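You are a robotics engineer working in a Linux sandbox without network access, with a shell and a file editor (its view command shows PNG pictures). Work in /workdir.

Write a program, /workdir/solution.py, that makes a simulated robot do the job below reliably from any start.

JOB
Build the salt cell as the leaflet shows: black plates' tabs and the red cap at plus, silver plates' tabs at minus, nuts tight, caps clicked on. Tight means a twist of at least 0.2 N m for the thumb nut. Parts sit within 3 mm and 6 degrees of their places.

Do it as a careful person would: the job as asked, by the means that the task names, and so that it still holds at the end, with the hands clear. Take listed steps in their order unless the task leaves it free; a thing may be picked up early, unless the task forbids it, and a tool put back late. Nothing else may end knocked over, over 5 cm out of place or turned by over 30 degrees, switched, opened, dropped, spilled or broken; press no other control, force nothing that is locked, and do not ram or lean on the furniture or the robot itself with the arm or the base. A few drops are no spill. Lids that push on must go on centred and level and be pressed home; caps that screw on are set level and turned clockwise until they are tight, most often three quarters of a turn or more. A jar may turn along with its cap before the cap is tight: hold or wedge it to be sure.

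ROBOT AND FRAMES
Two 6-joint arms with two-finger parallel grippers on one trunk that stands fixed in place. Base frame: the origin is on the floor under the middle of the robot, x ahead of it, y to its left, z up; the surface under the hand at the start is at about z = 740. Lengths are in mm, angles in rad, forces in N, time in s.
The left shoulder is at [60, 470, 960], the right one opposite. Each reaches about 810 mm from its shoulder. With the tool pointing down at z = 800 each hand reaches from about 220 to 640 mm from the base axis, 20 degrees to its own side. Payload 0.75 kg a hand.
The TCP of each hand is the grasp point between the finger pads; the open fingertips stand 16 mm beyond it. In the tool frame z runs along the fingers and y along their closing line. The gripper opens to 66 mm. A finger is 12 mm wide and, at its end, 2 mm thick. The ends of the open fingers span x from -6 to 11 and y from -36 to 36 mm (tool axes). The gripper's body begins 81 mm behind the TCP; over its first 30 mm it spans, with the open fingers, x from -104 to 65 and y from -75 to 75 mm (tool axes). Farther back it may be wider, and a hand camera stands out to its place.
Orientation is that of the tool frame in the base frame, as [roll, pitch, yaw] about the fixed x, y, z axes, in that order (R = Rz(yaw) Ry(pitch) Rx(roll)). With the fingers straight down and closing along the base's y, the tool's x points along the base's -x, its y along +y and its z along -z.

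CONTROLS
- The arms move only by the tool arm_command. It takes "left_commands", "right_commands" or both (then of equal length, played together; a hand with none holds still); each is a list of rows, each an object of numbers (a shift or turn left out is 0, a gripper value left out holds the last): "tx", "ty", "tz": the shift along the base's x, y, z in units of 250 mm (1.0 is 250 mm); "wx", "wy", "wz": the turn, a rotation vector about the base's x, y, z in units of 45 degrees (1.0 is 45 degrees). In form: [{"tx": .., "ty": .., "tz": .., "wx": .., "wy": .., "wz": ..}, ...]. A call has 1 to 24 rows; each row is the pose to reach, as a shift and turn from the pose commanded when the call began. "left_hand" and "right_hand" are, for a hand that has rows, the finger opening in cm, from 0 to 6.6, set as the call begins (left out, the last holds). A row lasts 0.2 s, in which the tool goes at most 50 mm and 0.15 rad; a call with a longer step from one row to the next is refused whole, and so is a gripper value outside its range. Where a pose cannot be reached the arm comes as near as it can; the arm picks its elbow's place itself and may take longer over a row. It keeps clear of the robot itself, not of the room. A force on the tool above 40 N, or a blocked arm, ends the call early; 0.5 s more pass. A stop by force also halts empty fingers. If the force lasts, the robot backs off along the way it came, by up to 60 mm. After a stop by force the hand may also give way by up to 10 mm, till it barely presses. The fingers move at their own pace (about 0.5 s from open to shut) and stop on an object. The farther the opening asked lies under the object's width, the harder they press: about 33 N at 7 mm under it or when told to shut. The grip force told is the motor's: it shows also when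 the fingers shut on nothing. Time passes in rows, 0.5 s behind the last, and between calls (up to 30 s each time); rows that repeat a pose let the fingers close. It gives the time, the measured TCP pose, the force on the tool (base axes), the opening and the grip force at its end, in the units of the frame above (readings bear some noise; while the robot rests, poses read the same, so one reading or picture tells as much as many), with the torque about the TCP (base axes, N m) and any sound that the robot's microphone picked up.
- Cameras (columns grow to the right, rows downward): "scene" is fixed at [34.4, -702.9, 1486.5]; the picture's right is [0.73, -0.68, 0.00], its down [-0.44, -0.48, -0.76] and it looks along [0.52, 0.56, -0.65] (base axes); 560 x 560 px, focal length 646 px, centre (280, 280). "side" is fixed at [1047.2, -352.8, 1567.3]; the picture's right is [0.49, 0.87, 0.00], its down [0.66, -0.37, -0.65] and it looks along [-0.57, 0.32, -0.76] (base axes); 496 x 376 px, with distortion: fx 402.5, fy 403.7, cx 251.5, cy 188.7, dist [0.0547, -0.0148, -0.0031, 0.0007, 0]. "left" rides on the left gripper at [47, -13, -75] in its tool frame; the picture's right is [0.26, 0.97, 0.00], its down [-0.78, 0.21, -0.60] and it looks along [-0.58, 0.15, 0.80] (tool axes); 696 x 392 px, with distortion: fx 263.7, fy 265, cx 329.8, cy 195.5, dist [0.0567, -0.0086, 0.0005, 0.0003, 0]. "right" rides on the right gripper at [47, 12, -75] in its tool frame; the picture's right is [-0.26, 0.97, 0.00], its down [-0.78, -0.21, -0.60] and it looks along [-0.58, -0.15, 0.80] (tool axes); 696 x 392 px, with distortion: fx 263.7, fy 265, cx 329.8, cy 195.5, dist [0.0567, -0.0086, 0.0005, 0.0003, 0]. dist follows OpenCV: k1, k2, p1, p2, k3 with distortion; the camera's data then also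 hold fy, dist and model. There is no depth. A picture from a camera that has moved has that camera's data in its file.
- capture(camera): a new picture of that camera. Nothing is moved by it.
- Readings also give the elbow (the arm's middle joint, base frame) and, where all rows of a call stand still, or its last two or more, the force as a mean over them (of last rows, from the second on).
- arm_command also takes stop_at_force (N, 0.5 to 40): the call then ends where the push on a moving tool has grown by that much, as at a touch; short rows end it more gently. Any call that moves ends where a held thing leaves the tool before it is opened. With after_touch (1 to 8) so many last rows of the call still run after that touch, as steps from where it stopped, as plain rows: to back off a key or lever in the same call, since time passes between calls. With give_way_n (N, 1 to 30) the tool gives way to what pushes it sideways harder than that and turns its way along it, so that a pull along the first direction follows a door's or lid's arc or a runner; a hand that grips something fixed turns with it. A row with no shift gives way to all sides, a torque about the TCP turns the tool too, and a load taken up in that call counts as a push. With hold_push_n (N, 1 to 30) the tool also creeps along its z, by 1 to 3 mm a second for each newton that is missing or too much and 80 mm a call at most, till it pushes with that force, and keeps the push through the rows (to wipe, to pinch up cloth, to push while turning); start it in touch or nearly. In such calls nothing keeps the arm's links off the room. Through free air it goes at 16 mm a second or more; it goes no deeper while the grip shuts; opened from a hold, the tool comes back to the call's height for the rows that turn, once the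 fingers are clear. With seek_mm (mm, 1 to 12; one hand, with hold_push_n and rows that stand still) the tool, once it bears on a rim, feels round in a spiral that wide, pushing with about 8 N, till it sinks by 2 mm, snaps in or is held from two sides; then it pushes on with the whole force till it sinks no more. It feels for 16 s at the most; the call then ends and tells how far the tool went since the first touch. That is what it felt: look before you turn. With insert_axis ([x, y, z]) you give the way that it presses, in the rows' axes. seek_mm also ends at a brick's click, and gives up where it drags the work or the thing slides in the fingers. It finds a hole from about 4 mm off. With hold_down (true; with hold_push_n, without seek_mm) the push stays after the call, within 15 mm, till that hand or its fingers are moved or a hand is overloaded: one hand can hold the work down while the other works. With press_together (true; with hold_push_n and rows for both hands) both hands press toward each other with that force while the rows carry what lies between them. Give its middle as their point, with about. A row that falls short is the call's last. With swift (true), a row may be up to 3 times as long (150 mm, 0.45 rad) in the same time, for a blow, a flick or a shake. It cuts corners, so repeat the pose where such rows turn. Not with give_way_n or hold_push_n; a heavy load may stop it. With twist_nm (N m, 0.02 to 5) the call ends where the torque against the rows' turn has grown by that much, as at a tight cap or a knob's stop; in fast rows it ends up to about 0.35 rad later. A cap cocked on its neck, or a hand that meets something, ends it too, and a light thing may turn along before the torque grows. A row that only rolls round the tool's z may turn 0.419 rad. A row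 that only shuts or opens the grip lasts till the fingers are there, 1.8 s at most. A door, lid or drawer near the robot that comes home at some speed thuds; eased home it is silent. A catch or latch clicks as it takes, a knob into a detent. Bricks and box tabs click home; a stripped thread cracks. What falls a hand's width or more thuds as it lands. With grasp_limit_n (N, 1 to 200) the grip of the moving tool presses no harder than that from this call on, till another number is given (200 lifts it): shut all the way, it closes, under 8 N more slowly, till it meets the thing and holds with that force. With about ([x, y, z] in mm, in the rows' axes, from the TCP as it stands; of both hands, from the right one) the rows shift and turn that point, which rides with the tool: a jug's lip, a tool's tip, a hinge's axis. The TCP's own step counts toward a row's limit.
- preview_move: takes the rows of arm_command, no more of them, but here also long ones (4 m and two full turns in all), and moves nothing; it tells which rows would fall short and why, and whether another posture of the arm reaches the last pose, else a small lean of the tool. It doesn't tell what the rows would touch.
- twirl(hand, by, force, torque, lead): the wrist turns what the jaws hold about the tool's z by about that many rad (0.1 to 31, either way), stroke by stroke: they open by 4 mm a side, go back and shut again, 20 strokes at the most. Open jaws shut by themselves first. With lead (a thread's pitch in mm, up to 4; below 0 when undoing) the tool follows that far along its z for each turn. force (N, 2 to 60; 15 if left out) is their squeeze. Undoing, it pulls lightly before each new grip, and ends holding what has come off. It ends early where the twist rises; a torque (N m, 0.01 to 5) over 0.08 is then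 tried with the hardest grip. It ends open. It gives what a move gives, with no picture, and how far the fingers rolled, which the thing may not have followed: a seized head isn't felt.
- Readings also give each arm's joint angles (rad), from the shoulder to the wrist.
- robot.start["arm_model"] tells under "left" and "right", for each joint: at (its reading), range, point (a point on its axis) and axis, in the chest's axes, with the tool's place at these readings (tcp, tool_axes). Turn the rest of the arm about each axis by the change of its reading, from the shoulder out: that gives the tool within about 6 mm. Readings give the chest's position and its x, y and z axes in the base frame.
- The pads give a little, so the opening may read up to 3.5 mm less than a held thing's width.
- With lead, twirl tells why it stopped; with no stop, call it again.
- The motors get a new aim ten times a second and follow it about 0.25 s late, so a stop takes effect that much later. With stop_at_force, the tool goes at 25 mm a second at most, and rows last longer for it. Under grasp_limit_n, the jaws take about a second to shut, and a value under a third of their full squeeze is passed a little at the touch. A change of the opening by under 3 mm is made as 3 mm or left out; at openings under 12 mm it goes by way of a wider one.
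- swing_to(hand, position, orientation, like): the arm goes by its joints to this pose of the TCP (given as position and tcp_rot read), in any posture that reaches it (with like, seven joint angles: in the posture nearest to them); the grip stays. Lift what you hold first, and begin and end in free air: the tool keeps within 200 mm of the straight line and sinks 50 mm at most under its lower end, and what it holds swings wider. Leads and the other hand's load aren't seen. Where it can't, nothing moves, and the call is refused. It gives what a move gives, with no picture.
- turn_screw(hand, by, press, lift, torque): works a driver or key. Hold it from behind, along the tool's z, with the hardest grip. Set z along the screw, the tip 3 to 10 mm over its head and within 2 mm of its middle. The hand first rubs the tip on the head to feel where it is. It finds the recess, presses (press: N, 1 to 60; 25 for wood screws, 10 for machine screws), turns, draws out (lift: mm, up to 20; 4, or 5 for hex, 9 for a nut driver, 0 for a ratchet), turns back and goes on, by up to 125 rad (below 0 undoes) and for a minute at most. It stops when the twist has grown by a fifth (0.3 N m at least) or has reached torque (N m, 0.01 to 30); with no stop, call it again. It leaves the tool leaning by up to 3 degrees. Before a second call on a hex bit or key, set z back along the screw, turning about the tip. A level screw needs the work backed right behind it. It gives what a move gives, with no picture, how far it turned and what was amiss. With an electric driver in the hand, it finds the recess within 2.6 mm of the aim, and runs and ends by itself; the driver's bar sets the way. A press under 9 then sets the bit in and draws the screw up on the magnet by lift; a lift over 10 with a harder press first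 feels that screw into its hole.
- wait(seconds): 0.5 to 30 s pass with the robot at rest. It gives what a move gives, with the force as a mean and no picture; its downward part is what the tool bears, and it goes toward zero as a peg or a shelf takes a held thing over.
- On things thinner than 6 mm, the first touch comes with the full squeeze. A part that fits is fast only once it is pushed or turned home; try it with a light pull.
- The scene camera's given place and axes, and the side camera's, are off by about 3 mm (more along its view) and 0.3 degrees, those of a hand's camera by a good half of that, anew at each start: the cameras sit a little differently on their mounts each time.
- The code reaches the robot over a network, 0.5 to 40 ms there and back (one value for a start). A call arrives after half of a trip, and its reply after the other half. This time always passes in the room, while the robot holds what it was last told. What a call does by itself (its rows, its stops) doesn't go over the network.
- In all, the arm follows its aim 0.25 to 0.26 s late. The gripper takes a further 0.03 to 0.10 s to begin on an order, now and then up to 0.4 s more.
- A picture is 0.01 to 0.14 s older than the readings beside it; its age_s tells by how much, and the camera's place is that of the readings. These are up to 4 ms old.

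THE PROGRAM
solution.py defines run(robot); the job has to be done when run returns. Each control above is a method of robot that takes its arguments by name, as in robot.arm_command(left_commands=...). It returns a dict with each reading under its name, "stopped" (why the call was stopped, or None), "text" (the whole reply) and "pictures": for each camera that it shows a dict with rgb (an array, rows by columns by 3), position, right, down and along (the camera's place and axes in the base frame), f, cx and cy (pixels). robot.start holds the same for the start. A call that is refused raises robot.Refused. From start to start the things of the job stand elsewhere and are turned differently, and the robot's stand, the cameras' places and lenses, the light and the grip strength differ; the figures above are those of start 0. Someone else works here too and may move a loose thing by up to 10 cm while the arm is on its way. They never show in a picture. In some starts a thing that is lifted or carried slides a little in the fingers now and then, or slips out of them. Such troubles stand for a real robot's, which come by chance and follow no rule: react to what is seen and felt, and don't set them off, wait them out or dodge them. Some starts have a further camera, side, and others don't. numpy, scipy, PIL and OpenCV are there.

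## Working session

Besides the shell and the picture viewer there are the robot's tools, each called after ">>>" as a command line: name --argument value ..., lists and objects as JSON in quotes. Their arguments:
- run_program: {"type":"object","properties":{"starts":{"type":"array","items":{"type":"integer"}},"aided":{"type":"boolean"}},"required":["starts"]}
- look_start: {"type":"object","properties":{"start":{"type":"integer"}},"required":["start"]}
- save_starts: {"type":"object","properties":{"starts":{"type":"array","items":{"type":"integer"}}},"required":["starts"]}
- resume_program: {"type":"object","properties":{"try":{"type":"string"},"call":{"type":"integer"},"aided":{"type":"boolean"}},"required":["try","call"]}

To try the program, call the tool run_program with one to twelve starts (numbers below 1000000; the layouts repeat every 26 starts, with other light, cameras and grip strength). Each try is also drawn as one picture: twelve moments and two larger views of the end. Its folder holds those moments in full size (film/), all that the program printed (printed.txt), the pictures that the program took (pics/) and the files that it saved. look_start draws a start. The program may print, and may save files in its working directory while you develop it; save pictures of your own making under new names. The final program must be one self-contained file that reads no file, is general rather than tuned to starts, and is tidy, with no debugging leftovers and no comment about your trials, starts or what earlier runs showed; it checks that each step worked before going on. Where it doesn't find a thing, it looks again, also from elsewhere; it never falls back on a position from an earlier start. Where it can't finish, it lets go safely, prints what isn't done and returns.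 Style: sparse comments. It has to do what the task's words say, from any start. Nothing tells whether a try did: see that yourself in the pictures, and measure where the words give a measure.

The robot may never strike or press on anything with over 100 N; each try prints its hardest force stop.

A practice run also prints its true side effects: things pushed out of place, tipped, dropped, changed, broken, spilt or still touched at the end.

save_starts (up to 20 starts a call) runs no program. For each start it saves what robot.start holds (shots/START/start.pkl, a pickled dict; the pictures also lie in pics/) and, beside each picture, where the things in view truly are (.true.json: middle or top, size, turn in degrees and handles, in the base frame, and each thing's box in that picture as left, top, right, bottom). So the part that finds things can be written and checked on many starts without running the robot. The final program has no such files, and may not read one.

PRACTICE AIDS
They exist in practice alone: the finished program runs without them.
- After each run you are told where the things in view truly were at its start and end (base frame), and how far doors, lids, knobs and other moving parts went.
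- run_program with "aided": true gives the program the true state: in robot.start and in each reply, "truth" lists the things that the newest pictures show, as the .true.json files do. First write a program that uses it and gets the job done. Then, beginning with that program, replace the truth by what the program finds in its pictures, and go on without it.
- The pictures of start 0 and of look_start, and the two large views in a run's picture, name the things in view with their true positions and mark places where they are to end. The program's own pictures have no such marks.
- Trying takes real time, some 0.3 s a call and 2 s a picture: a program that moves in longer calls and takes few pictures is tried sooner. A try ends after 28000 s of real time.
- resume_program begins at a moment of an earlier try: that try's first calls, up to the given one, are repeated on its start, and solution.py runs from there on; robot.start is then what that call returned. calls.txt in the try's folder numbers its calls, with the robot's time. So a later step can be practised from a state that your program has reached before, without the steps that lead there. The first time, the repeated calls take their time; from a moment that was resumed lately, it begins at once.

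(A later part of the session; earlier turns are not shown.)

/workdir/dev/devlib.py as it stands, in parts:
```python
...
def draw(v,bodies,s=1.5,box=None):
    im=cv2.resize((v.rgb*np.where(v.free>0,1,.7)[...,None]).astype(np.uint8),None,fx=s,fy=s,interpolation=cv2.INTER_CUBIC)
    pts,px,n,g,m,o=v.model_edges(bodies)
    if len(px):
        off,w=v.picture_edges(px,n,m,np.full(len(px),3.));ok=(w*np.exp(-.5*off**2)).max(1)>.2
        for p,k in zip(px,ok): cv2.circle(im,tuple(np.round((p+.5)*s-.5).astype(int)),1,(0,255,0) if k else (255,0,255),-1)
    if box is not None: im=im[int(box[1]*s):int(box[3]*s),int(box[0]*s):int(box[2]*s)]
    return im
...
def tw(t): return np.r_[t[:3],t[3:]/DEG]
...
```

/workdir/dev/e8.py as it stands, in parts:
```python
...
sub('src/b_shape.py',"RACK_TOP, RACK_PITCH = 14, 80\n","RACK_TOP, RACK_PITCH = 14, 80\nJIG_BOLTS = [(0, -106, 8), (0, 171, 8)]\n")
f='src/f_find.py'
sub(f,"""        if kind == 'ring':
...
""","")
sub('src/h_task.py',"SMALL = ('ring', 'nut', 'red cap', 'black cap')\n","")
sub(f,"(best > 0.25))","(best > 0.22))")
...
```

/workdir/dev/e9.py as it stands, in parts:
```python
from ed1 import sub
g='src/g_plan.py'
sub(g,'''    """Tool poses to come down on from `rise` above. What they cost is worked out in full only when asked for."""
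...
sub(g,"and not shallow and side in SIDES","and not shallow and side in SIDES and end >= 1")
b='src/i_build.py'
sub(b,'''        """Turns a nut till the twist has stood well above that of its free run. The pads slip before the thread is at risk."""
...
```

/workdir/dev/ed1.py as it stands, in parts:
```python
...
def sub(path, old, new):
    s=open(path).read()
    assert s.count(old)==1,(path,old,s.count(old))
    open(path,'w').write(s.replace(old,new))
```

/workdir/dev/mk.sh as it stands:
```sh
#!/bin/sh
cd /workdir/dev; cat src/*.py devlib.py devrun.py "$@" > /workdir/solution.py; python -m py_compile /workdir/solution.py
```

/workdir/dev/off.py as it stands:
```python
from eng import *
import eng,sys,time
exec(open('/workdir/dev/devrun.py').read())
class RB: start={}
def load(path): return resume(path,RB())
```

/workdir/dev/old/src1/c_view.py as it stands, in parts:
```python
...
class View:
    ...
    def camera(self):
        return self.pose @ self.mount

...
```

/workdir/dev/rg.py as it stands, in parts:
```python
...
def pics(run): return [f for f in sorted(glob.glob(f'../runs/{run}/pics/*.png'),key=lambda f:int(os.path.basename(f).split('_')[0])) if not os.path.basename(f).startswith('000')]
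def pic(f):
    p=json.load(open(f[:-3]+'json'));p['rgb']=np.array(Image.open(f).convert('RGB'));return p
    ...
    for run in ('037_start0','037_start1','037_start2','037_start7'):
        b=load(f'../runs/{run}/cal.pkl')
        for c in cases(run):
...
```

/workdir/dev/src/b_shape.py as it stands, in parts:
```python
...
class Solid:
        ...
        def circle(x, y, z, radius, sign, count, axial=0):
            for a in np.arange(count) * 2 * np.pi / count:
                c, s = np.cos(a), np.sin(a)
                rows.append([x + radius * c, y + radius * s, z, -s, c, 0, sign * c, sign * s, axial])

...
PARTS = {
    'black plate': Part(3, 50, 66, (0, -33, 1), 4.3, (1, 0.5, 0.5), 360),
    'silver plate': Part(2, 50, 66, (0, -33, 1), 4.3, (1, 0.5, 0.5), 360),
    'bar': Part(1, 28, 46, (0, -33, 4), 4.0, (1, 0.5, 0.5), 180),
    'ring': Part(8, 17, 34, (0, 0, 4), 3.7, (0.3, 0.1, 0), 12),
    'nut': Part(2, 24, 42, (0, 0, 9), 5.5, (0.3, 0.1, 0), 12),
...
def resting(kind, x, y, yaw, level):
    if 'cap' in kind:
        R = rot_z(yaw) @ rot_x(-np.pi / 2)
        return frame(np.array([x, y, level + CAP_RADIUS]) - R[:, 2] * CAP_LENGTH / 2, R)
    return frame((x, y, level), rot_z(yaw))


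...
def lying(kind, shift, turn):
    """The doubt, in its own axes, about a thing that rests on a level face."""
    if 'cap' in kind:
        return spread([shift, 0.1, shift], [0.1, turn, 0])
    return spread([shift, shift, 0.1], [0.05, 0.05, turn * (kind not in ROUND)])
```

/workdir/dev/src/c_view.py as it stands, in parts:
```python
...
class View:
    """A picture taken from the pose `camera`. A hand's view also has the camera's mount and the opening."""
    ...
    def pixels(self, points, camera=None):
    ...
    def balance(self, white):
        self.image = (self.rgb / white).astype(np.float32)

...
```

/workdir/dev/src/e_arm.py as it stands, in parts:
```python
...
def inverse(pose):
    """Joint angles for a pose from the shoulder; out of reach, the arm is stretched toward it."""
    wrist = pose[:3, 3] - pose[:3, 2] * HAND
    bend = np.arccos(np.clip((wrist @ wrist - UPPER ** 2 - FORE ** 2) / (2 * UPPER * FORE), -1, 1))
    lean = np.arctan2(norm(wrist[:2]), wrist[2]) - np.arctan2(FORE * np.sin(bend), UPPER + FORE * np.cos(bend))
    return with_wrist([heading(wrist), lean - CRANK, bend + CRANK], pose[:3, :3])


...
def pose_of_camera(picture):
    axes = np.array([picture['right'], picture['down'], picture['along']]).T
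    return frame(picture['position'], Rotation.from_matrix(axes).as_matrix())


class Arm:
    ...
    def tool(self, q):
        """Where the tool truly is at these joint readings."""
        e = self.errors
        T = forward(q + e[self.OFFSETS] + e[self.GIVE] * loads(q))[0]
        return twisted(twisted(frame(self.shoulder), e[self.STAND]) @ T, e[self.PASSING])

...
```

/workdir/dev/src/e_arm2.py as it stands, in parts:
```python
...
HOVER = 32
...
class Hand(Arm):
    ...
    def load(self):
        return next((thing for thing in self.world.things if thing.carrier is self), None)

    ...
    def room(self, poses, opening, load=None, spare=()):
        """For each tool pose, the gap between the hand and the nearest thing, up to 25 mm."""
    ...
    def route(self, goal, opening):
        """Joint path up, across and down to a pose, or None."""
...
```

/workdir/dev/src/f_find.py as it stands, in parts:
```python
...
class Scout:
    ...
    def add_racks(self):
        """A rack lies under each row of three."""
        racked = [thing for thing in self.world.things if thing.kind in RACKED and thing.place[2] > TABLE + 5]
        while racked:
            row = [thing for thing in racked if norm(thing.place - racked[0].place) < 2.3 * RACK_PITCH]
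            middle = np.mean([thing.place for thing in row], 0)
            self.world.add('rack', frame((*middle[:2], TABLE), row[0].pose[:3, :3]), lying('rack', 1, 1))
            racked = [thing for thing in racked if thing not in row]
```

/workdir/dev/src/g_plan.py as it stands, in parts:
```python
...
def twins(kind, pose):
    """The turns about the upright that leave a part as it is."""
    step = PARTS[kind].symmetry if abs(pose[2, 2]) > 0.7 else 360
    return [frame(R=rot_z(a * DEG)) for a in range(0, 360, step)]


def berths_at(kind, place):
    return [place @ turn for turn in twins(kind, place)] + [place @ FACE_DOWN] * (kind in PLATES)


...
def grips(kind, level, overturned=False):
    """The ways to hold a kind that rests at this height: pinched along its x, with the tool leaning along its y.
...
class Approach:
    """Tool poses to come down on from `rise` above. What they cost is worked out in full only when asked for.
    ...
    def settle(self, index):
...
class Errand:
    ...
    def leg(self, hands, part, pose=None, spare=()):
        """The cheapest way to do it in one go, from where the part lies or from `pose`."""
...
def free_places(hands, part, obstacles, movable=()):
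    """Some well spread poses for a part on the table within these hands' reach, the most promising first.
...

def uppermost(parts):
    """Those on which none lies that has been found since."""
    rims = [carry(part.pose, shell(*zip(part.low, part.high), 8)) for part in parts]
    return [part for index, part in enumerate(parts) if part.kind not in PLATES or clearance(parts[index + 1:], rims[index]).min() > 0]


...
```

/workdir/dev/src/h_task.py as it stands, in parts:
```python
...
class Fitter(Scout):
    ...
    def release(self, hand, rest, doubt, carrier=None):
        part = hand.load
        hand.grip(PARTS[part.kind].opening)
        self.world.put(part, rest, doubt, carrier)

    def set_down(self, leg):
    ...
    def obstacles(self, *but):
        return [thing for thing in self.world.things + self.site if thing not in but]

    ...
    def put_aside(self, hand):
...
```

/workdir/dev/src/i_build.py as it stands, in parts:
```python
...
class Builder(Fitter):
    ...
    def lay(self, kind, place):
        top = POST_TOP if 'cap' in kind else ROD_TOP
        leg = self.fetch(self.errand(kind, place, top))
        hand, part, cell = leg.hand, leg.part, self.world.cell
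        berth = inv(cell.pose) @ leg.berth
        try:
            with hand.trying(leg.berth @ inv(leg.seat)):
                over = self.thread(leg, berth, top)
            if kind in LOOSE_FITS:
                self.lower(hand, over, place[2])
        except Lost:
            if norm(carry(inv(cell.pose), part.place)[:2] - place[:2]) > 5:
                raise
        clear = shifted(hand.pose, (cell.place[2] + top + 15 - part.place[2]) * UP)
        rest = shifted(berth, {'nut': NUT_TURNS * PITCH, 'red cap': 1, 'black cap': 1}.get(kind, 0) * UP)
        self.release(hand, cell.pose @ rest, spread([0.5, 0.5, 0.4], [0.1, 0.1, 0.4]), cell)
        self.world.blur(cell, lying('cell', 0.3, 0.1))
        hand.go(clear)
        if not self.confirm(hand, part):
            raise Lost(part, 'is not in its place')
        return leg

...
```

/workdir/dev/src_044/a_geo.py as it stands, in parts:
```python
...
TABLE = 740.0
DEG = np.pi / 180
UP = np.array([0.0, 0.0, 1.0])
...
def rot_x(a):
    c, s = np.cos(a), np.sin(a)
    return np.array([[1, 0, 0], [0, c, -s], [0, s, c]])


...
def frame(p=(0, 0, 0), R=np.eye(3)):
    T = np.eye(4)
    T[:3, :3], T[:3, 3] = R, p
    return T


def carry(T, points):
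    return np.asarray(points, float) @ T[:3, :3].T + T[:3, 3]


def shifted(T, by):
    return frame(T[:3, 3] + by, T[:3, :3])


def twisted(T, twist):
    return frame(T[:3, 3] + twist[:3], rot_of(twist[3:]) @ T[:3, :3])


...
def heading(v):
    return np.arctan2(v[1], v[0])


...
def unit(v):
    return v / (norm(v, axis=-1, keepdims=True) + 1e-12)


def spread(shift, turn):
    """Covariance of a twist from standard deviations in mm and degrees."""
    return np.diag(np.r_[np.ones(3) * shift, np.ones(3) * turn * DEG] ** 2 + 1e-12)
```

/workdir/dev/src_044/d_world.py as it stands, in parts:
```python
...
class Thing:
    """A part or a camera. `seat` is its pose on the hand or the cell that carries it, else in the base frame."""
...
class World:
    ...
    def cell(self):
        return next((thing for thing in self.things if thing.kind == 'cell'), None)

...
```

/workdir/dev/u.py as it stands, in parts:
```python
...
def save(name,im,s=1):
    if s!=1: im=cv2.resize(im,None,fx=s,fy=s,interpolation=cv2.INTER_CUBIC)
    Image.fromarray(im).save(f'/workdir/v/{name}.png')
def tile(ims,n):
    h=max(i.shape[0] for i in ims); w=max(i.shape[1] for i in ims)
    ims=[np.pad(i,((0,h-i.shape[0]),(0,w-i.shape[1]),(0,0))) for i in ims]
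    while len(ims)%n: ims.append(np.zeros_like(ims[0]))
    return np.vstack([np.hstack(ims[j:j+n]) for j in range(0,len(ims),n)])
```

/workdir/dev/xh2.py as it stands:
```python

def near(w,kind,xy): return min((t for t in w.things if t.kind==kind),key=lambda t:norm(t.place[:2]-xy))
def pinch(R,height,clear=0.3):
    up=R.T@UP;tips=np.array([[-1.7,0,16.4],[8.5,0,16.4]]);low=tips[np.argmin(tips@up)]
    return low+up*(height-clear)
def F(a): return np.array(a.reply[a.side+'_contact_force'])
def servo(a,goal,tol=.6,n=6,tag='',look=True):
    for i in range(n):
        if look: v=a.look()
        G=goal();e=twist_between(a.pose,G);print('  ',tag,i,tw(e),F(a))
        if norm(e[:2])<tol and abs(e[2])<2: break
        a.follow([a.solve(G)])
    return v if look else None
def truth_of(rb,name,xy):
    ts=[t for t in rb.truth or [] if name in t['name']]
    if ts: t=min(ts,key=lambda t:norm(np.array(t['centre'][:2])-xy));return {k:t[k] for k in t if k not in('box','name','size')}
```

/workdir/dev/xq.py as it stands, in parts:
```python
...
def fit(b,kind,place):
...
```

View /workdir/v/a.png

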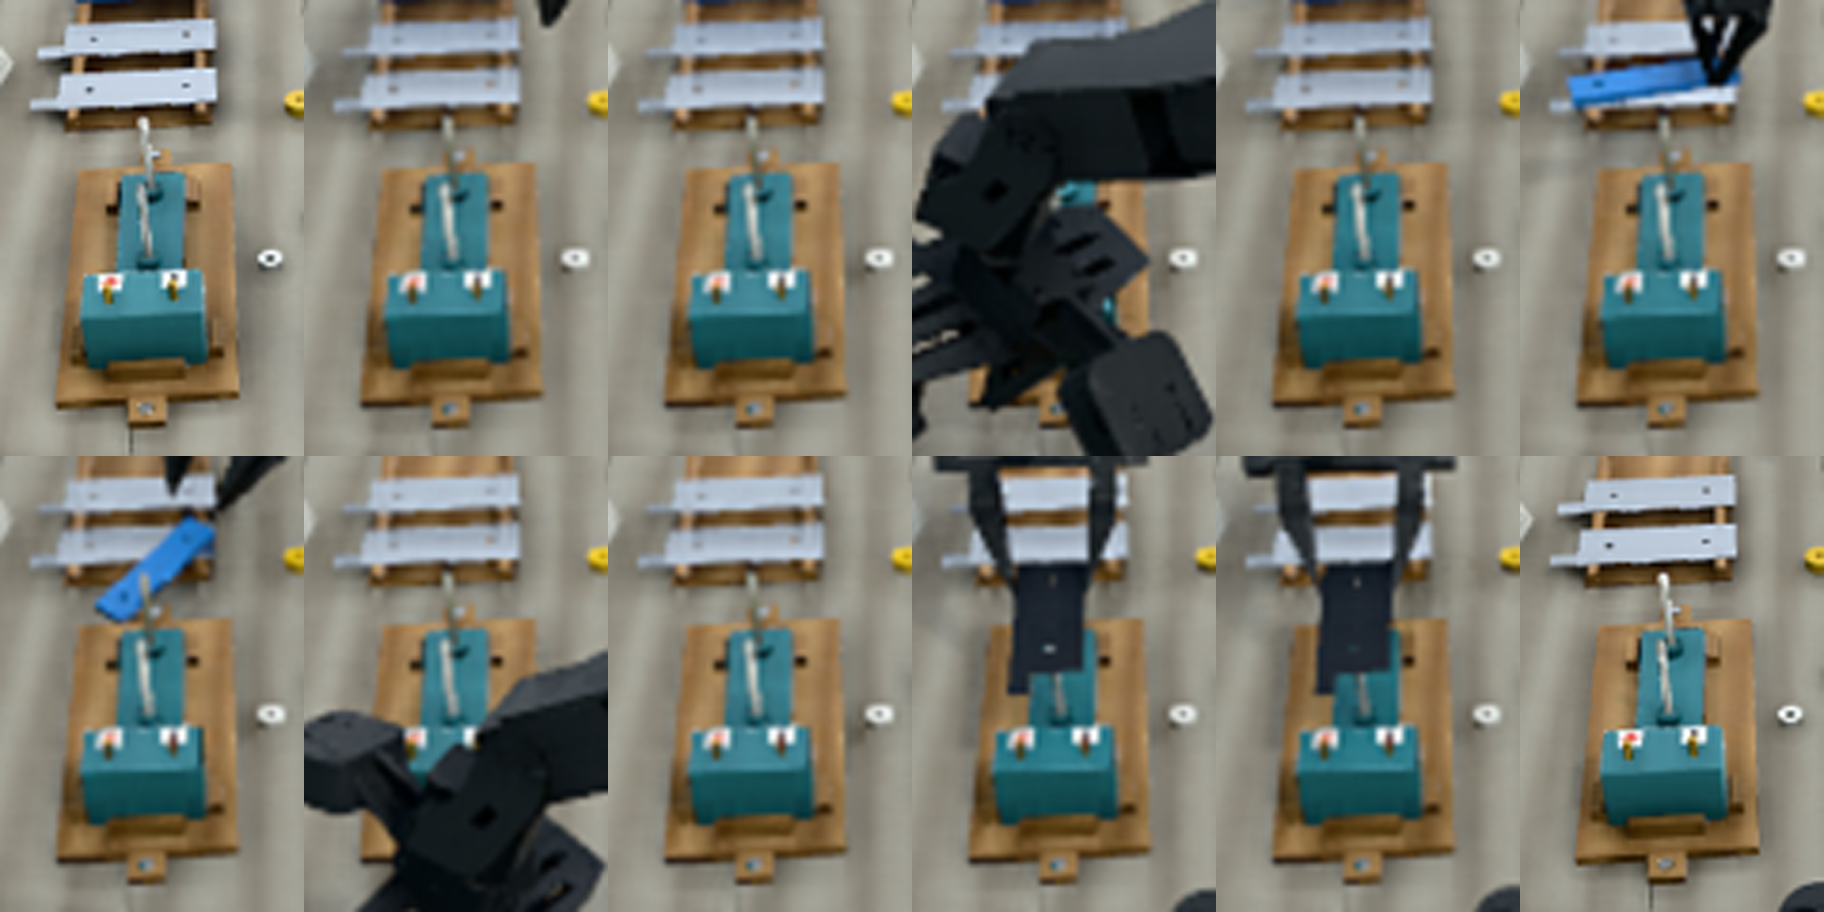

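```bash
cd /workdir/dev; cat > t20.py <<'E'
from rg import *
run='046_start60'
b=load(f'../runs/{run}/tr118.pkl');w=b.world;h=b.hands[0];part=h.load;cell=w.cell
s0=pic(f'../runs/{run}/pics/000_right.png')
import pickle
P=pics(run)
# nominal mount from calibration-free start
b0=load(f'../runs/{run}/cal.pkl')
ims=[]
for i in (22,23,27,37):
    f=P[i];p=pic(f)
    q=inverse(shifted(pose_of_camera(p)@inv(h.camera.seat),-h.shoulder));h.q=q;h.pose=h.tool(q)
    v=View(p,h.camera.pose,h.camera.seat,49.2);v.balance(np.mean(h.whites,0))
    bodies=[(t.solids,t.pose) for t in w.things]
    # free camera, plate rides along loosely
    basis=np.zeros((len(bodies)+1,6,12));basis[0][:,:6]=np.sqrt(spread(3,1.5))
    k=w.things.index(part);basis[k+1][:,:6]=basis[0][:,:6];basis[k+1][:3,:6]+=np.cross(basis[0][3:,:6].T,part.place-h.camera.place).T;basis[k+1][:,6:]=np.sqrt(spread(1.5,2))
    u,left,so,fo=v.fit(bodies,basis)
    cam=twisted(v.camera,basis[0]@u);pl=twisted(part.pose,basis[k+1]@u);v.camera=cam
    print(i+1,tw(basis[0]@u),np.sqrt(np.diag(basis[0]@left@basis[0].T))*[1,1,1,57,57,57],'hole',carry(inv(cell.pose)@pl,[(0,-40,0),(0,40,0)]).ravel(),'cam',carry(inv(cell.pose),cam[:3,3]),fo.sum()/so.sum())
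    bodies[k]=(part.solids,pl)
    im=draw(v,bodies,1.3)
    for pt in [(0,-40,89.2),(0,-40,28)]:
        px=v.pixels(carry(cell.pose,pt));cv2.circle(im,tuple(np.round((px+.5)*1.3-.5).astype(int)),3,(255,0,0),1)
    ims.append(im)
save('a',tile(ims,2))
E
python t20.py
```

```text
23 [-0.45  2.52 -0.57 -0.12 -0.09 -0.  ] [0.45 0.36 0.23 0.08 0.12 0.04] hole [  2.74 -29.33 107.33   4.    50.22  98.95] cam [ 14.39 -24.64 208.56] 0.8935285163986145
24 [-0.62  2.14 -0.6  -0.06 -0.15  0.01] [0.46 0.41 0.23 0.1  0.13 0.04] hole [  2.17 -29.9   97.43   3.68  49.1   84.93] cam [ 13.62 -24.54 198.54] 0.839657134345331
28 [-1.14  2.07 -0.63  0.04 -0.17 -0.04] [0.45 0.52 0.24 0.13 0.12 0.06] hole [  1.58 -30.09  90.78   1.16  49.91  91.37] cam [ 12.34 -32.42 189.39] 0.9635893349927273
38 [-0.9   2.45 -0.53 -0.08 -0.08 -0.01] [0.5  0.47 0.29 0.13 0.13 0.05] hole [  1.82 -29.61  90.78   1.57  50.39  91.  ] cam [ 12.62 -49.26 185.67] 0.9225904566557422
```

View /workdir/v/a.png

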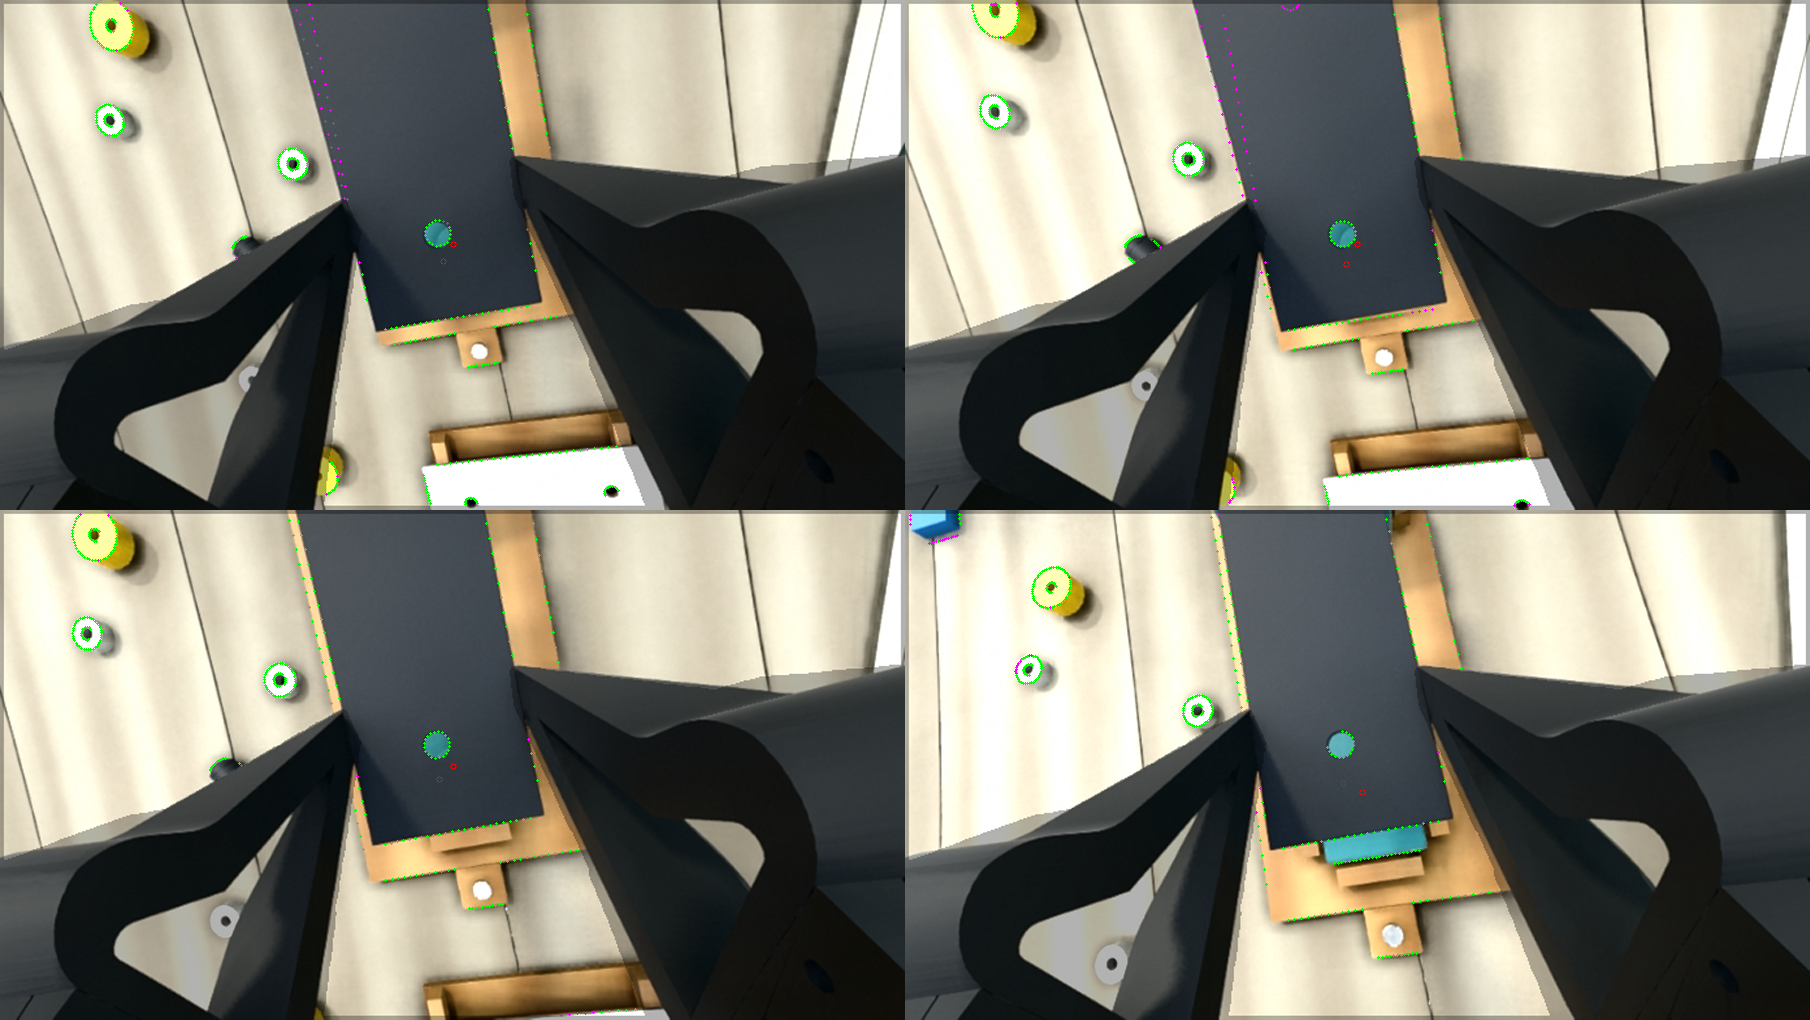

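```bash
cd /workdir/dev; cp -r src src_046; python - <<'E'
from ed1 import sub
sub('src/i_build.py',"""        berth = inv(cell.pose) @ leg.berth
""","""        berth = frame(place) @ min(twins(kind, frame()), key=lambda turn: norm((cell.pose @ turn - leg.berth)[:3, :3]))
""")
sub('src/f_find.py',"""lying('rack', 1, 1))""","""lying('rack', 1, 1), self.world.cell.carrier)""")
E
cat eng.py; cat > t21.py <<'E'
from off import *
b=load('/workdir/runs/046_start60/tr118.pkl');w=b.world;hand=b.hands[0];part=hand.load
print(np.arccos(-part.seat[2,2])/DEG)
t0=time.time();pl=free_places([hand], part, b.obstacles(part));print(time.time()-t0,len(pl))
for place in pl[:12]:
    row=[]
    for lean in (0,8,16,24):
        tab=part.high*[0,1,0];berth=place@frame(tab,rot_x(-lean*DEG))@frame(-tab)
        e=Approach(hand,[berth@inv(part.seat)],66,HOVER,[part]);c0=e.costs[0];row.append('%5.1f %5.1f %5.1f'%(c0,hand.room(e.columns[0],66,spare=[part]).min(),e.settle(0)))
    print(place[:2,3],round(heading(place[:3,1])/DEG),' | '.join(row))
E
python t21.py
```

```text
import os,glob
for f in sorted(glob.glob('/workdir/dev/src/*.py')): exec(compile(open(f).read(),f,'exec'))
import pickle,json
from PIL import Image
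np.set_printoptions(precision=2,suppress=True,linewidth=170)
def toolof(r,h): return frame(r[h+'_position'],Rotation.from_euler('xyz',r[h+'_tcp_rot']).as_matrix())
exec(open('/workdir/dev/devlib.py').read())
from u import save,tile,start,truth
43.2066957454154
1.9830448627471924 30
[ 310. -120.] 120   0.0  -4.8   inf |   0.0  22.7   0.0 |   0.0  25.0   0.0 |   0.0  25.0   0.0
[ 310. -200.] -90   0.0  -0.1   inf |   0.0  22.7   0.0 |   0.0  25.0   0.0 |   0.0  25.0   0.0
[ 310. -200.] 105   0.0  -3.6   inf |   0.0  22.7   0.0 |   0.0  25.0   0.0 |   0.0  25.0   0.0
[ 290. -100.] 150   0.0  -0.1   inf |   0.0  22.7   0.0 |   0.0  25.0   0.0 |   0.0  25.0   0.0
[ 290. -140.] 150   0.0  -0.1   inf |   0.0  22.7   0.0 |   0.0  25.0   0.0 |   0.0  25.0   0.0
[290. -80.] 120   0.0  -1.5   inf |   0.0  22.7   0.0 |   0.0  25.0   0.0 |   0.0  25.0   0.0
[ 290. -160.] 105   0.0  -0.1   inf |   0.0  22.7   0.0 |   0.0  25.0   0.0 |   0.0  25.0   0.0
[ 290. -160.] -75   0.0  -0.1   inf |   0.0  13.8   0.0 |   0.0  19.9   0.0 |   0.0  25.0   0.0
[ 310. -240.] 105   0.0  -0.1   inf |   0.0  22.7   0.0 |   0.0  25.0   0.0 |   0.0  25.0   0.0
[ 270. -100.] 90   0.0  -0.1   inf |   2.5  21.0   2.5 |   4.7  21.2   4.7 |   1.1  25.0   1.1
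[ 270. -120.] 120   0.0  -0.1   inf |   0.0  22.7   0.0 |   0.0  25.0   0.0 |   0.0  25.0   0.0
[ 310. -240.] 135   0.0  -0.1   inf |   0.0  22.7   0.0 |   0.0  25.0   0.0 |   0.0  25.0   0.0
```

```bash
cd /workdir/dev; python - <<'E'
from ed1 import sub
sub('src/h_task.py',"""        part = hand.load
        for place in free_places([hand], part, self.obstacles(part)):
            berths = berths_at(part.kind, place)
""","""        \"\"\"Sets the load down on a free place; at a lean if it has turned too far in the fingers to lie level.\"\"\"
        part = hand.load
        for lean, place in product((0, 8, 16, 24), free_places([hand], part, self.obstacles(part))):
            berths = [steepened(part, berth, lean * DEG) for berth in berths_at(part.kind, place)]
""")
sub('src/g_plan.py',"""def uppermost(parts):""","""def steepened(part, berth, lean):
    \"\"\"A held part's berth on the table, tipped so that the tool stands more upright.\"\"\"
    axis = unit(np.cross(UP, (berth @ inv(part.seat))[:3, 2]))
    tipped = twisted(berth, np.r_[0 * UP, axis * lean])
    return shifted(tipped, (TABLE - carry(tipped, part.corners)[:, 2].min()) * UP)


def uppermost(parts):""")
E
cat > t21.py <<'E'
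from off import *
b=load('/workdir/runs/046_start60/tr118.pkl');w=b.world;hand=b.hands[0];part=hand.load
def sd(leg):
    T=leg.berth@inv(part.seat);print(leg.berth,np.arccos(-T[2,2])/DEG,carry(leg.berth,part.corners)[:,2],hand.route(shifted(T,HOVER*UP),49) is not None)
b.set_down=sd
t0=time.time();b.put_aside(hand);print(time.time()-t0)
for kind in PARTS:
    p=Thing(kind,grips(kind,740)[0].seat);r=resting(kind,400,0,.3,740)
    print(kind,[abs(steepened(p,x,0)-x).max().round(3) for x in berths_at(kind,r)[:3]])
E
python t21.py
```

```text
[[   0.87   -0.5    -0.07  310.  ]
 [   0.5     0.86    0.12 -120.  ]
 [   0.     -0.14    0.99  752.1 ]
 [   0.      0.      0.      1.  ]] 35.20669574542707 [761.13 763.11 761.16 763.14 740.   741.98 740.03 742.01] True
2.2457242012023926
black plate [np.float64(0.0), np.float64(0.0)]
silver plate [np.float64(0.0), np.float64(0.0)]
bar [np.float64(0.0), np.float64(0.0)]
ring [np.float64(0.0), np.float64(0.0), np.float64(0.0)]
nut [np.float64(0.0), np.float64(0.0), np.float64(0.0)]
red cap [np.float64(0.0)]
black cap [np.float64(0.0)]
```

```bash
cd /workdir/dev; sh mk.sh xh2.py xf.py
```

```text
(no output)
```

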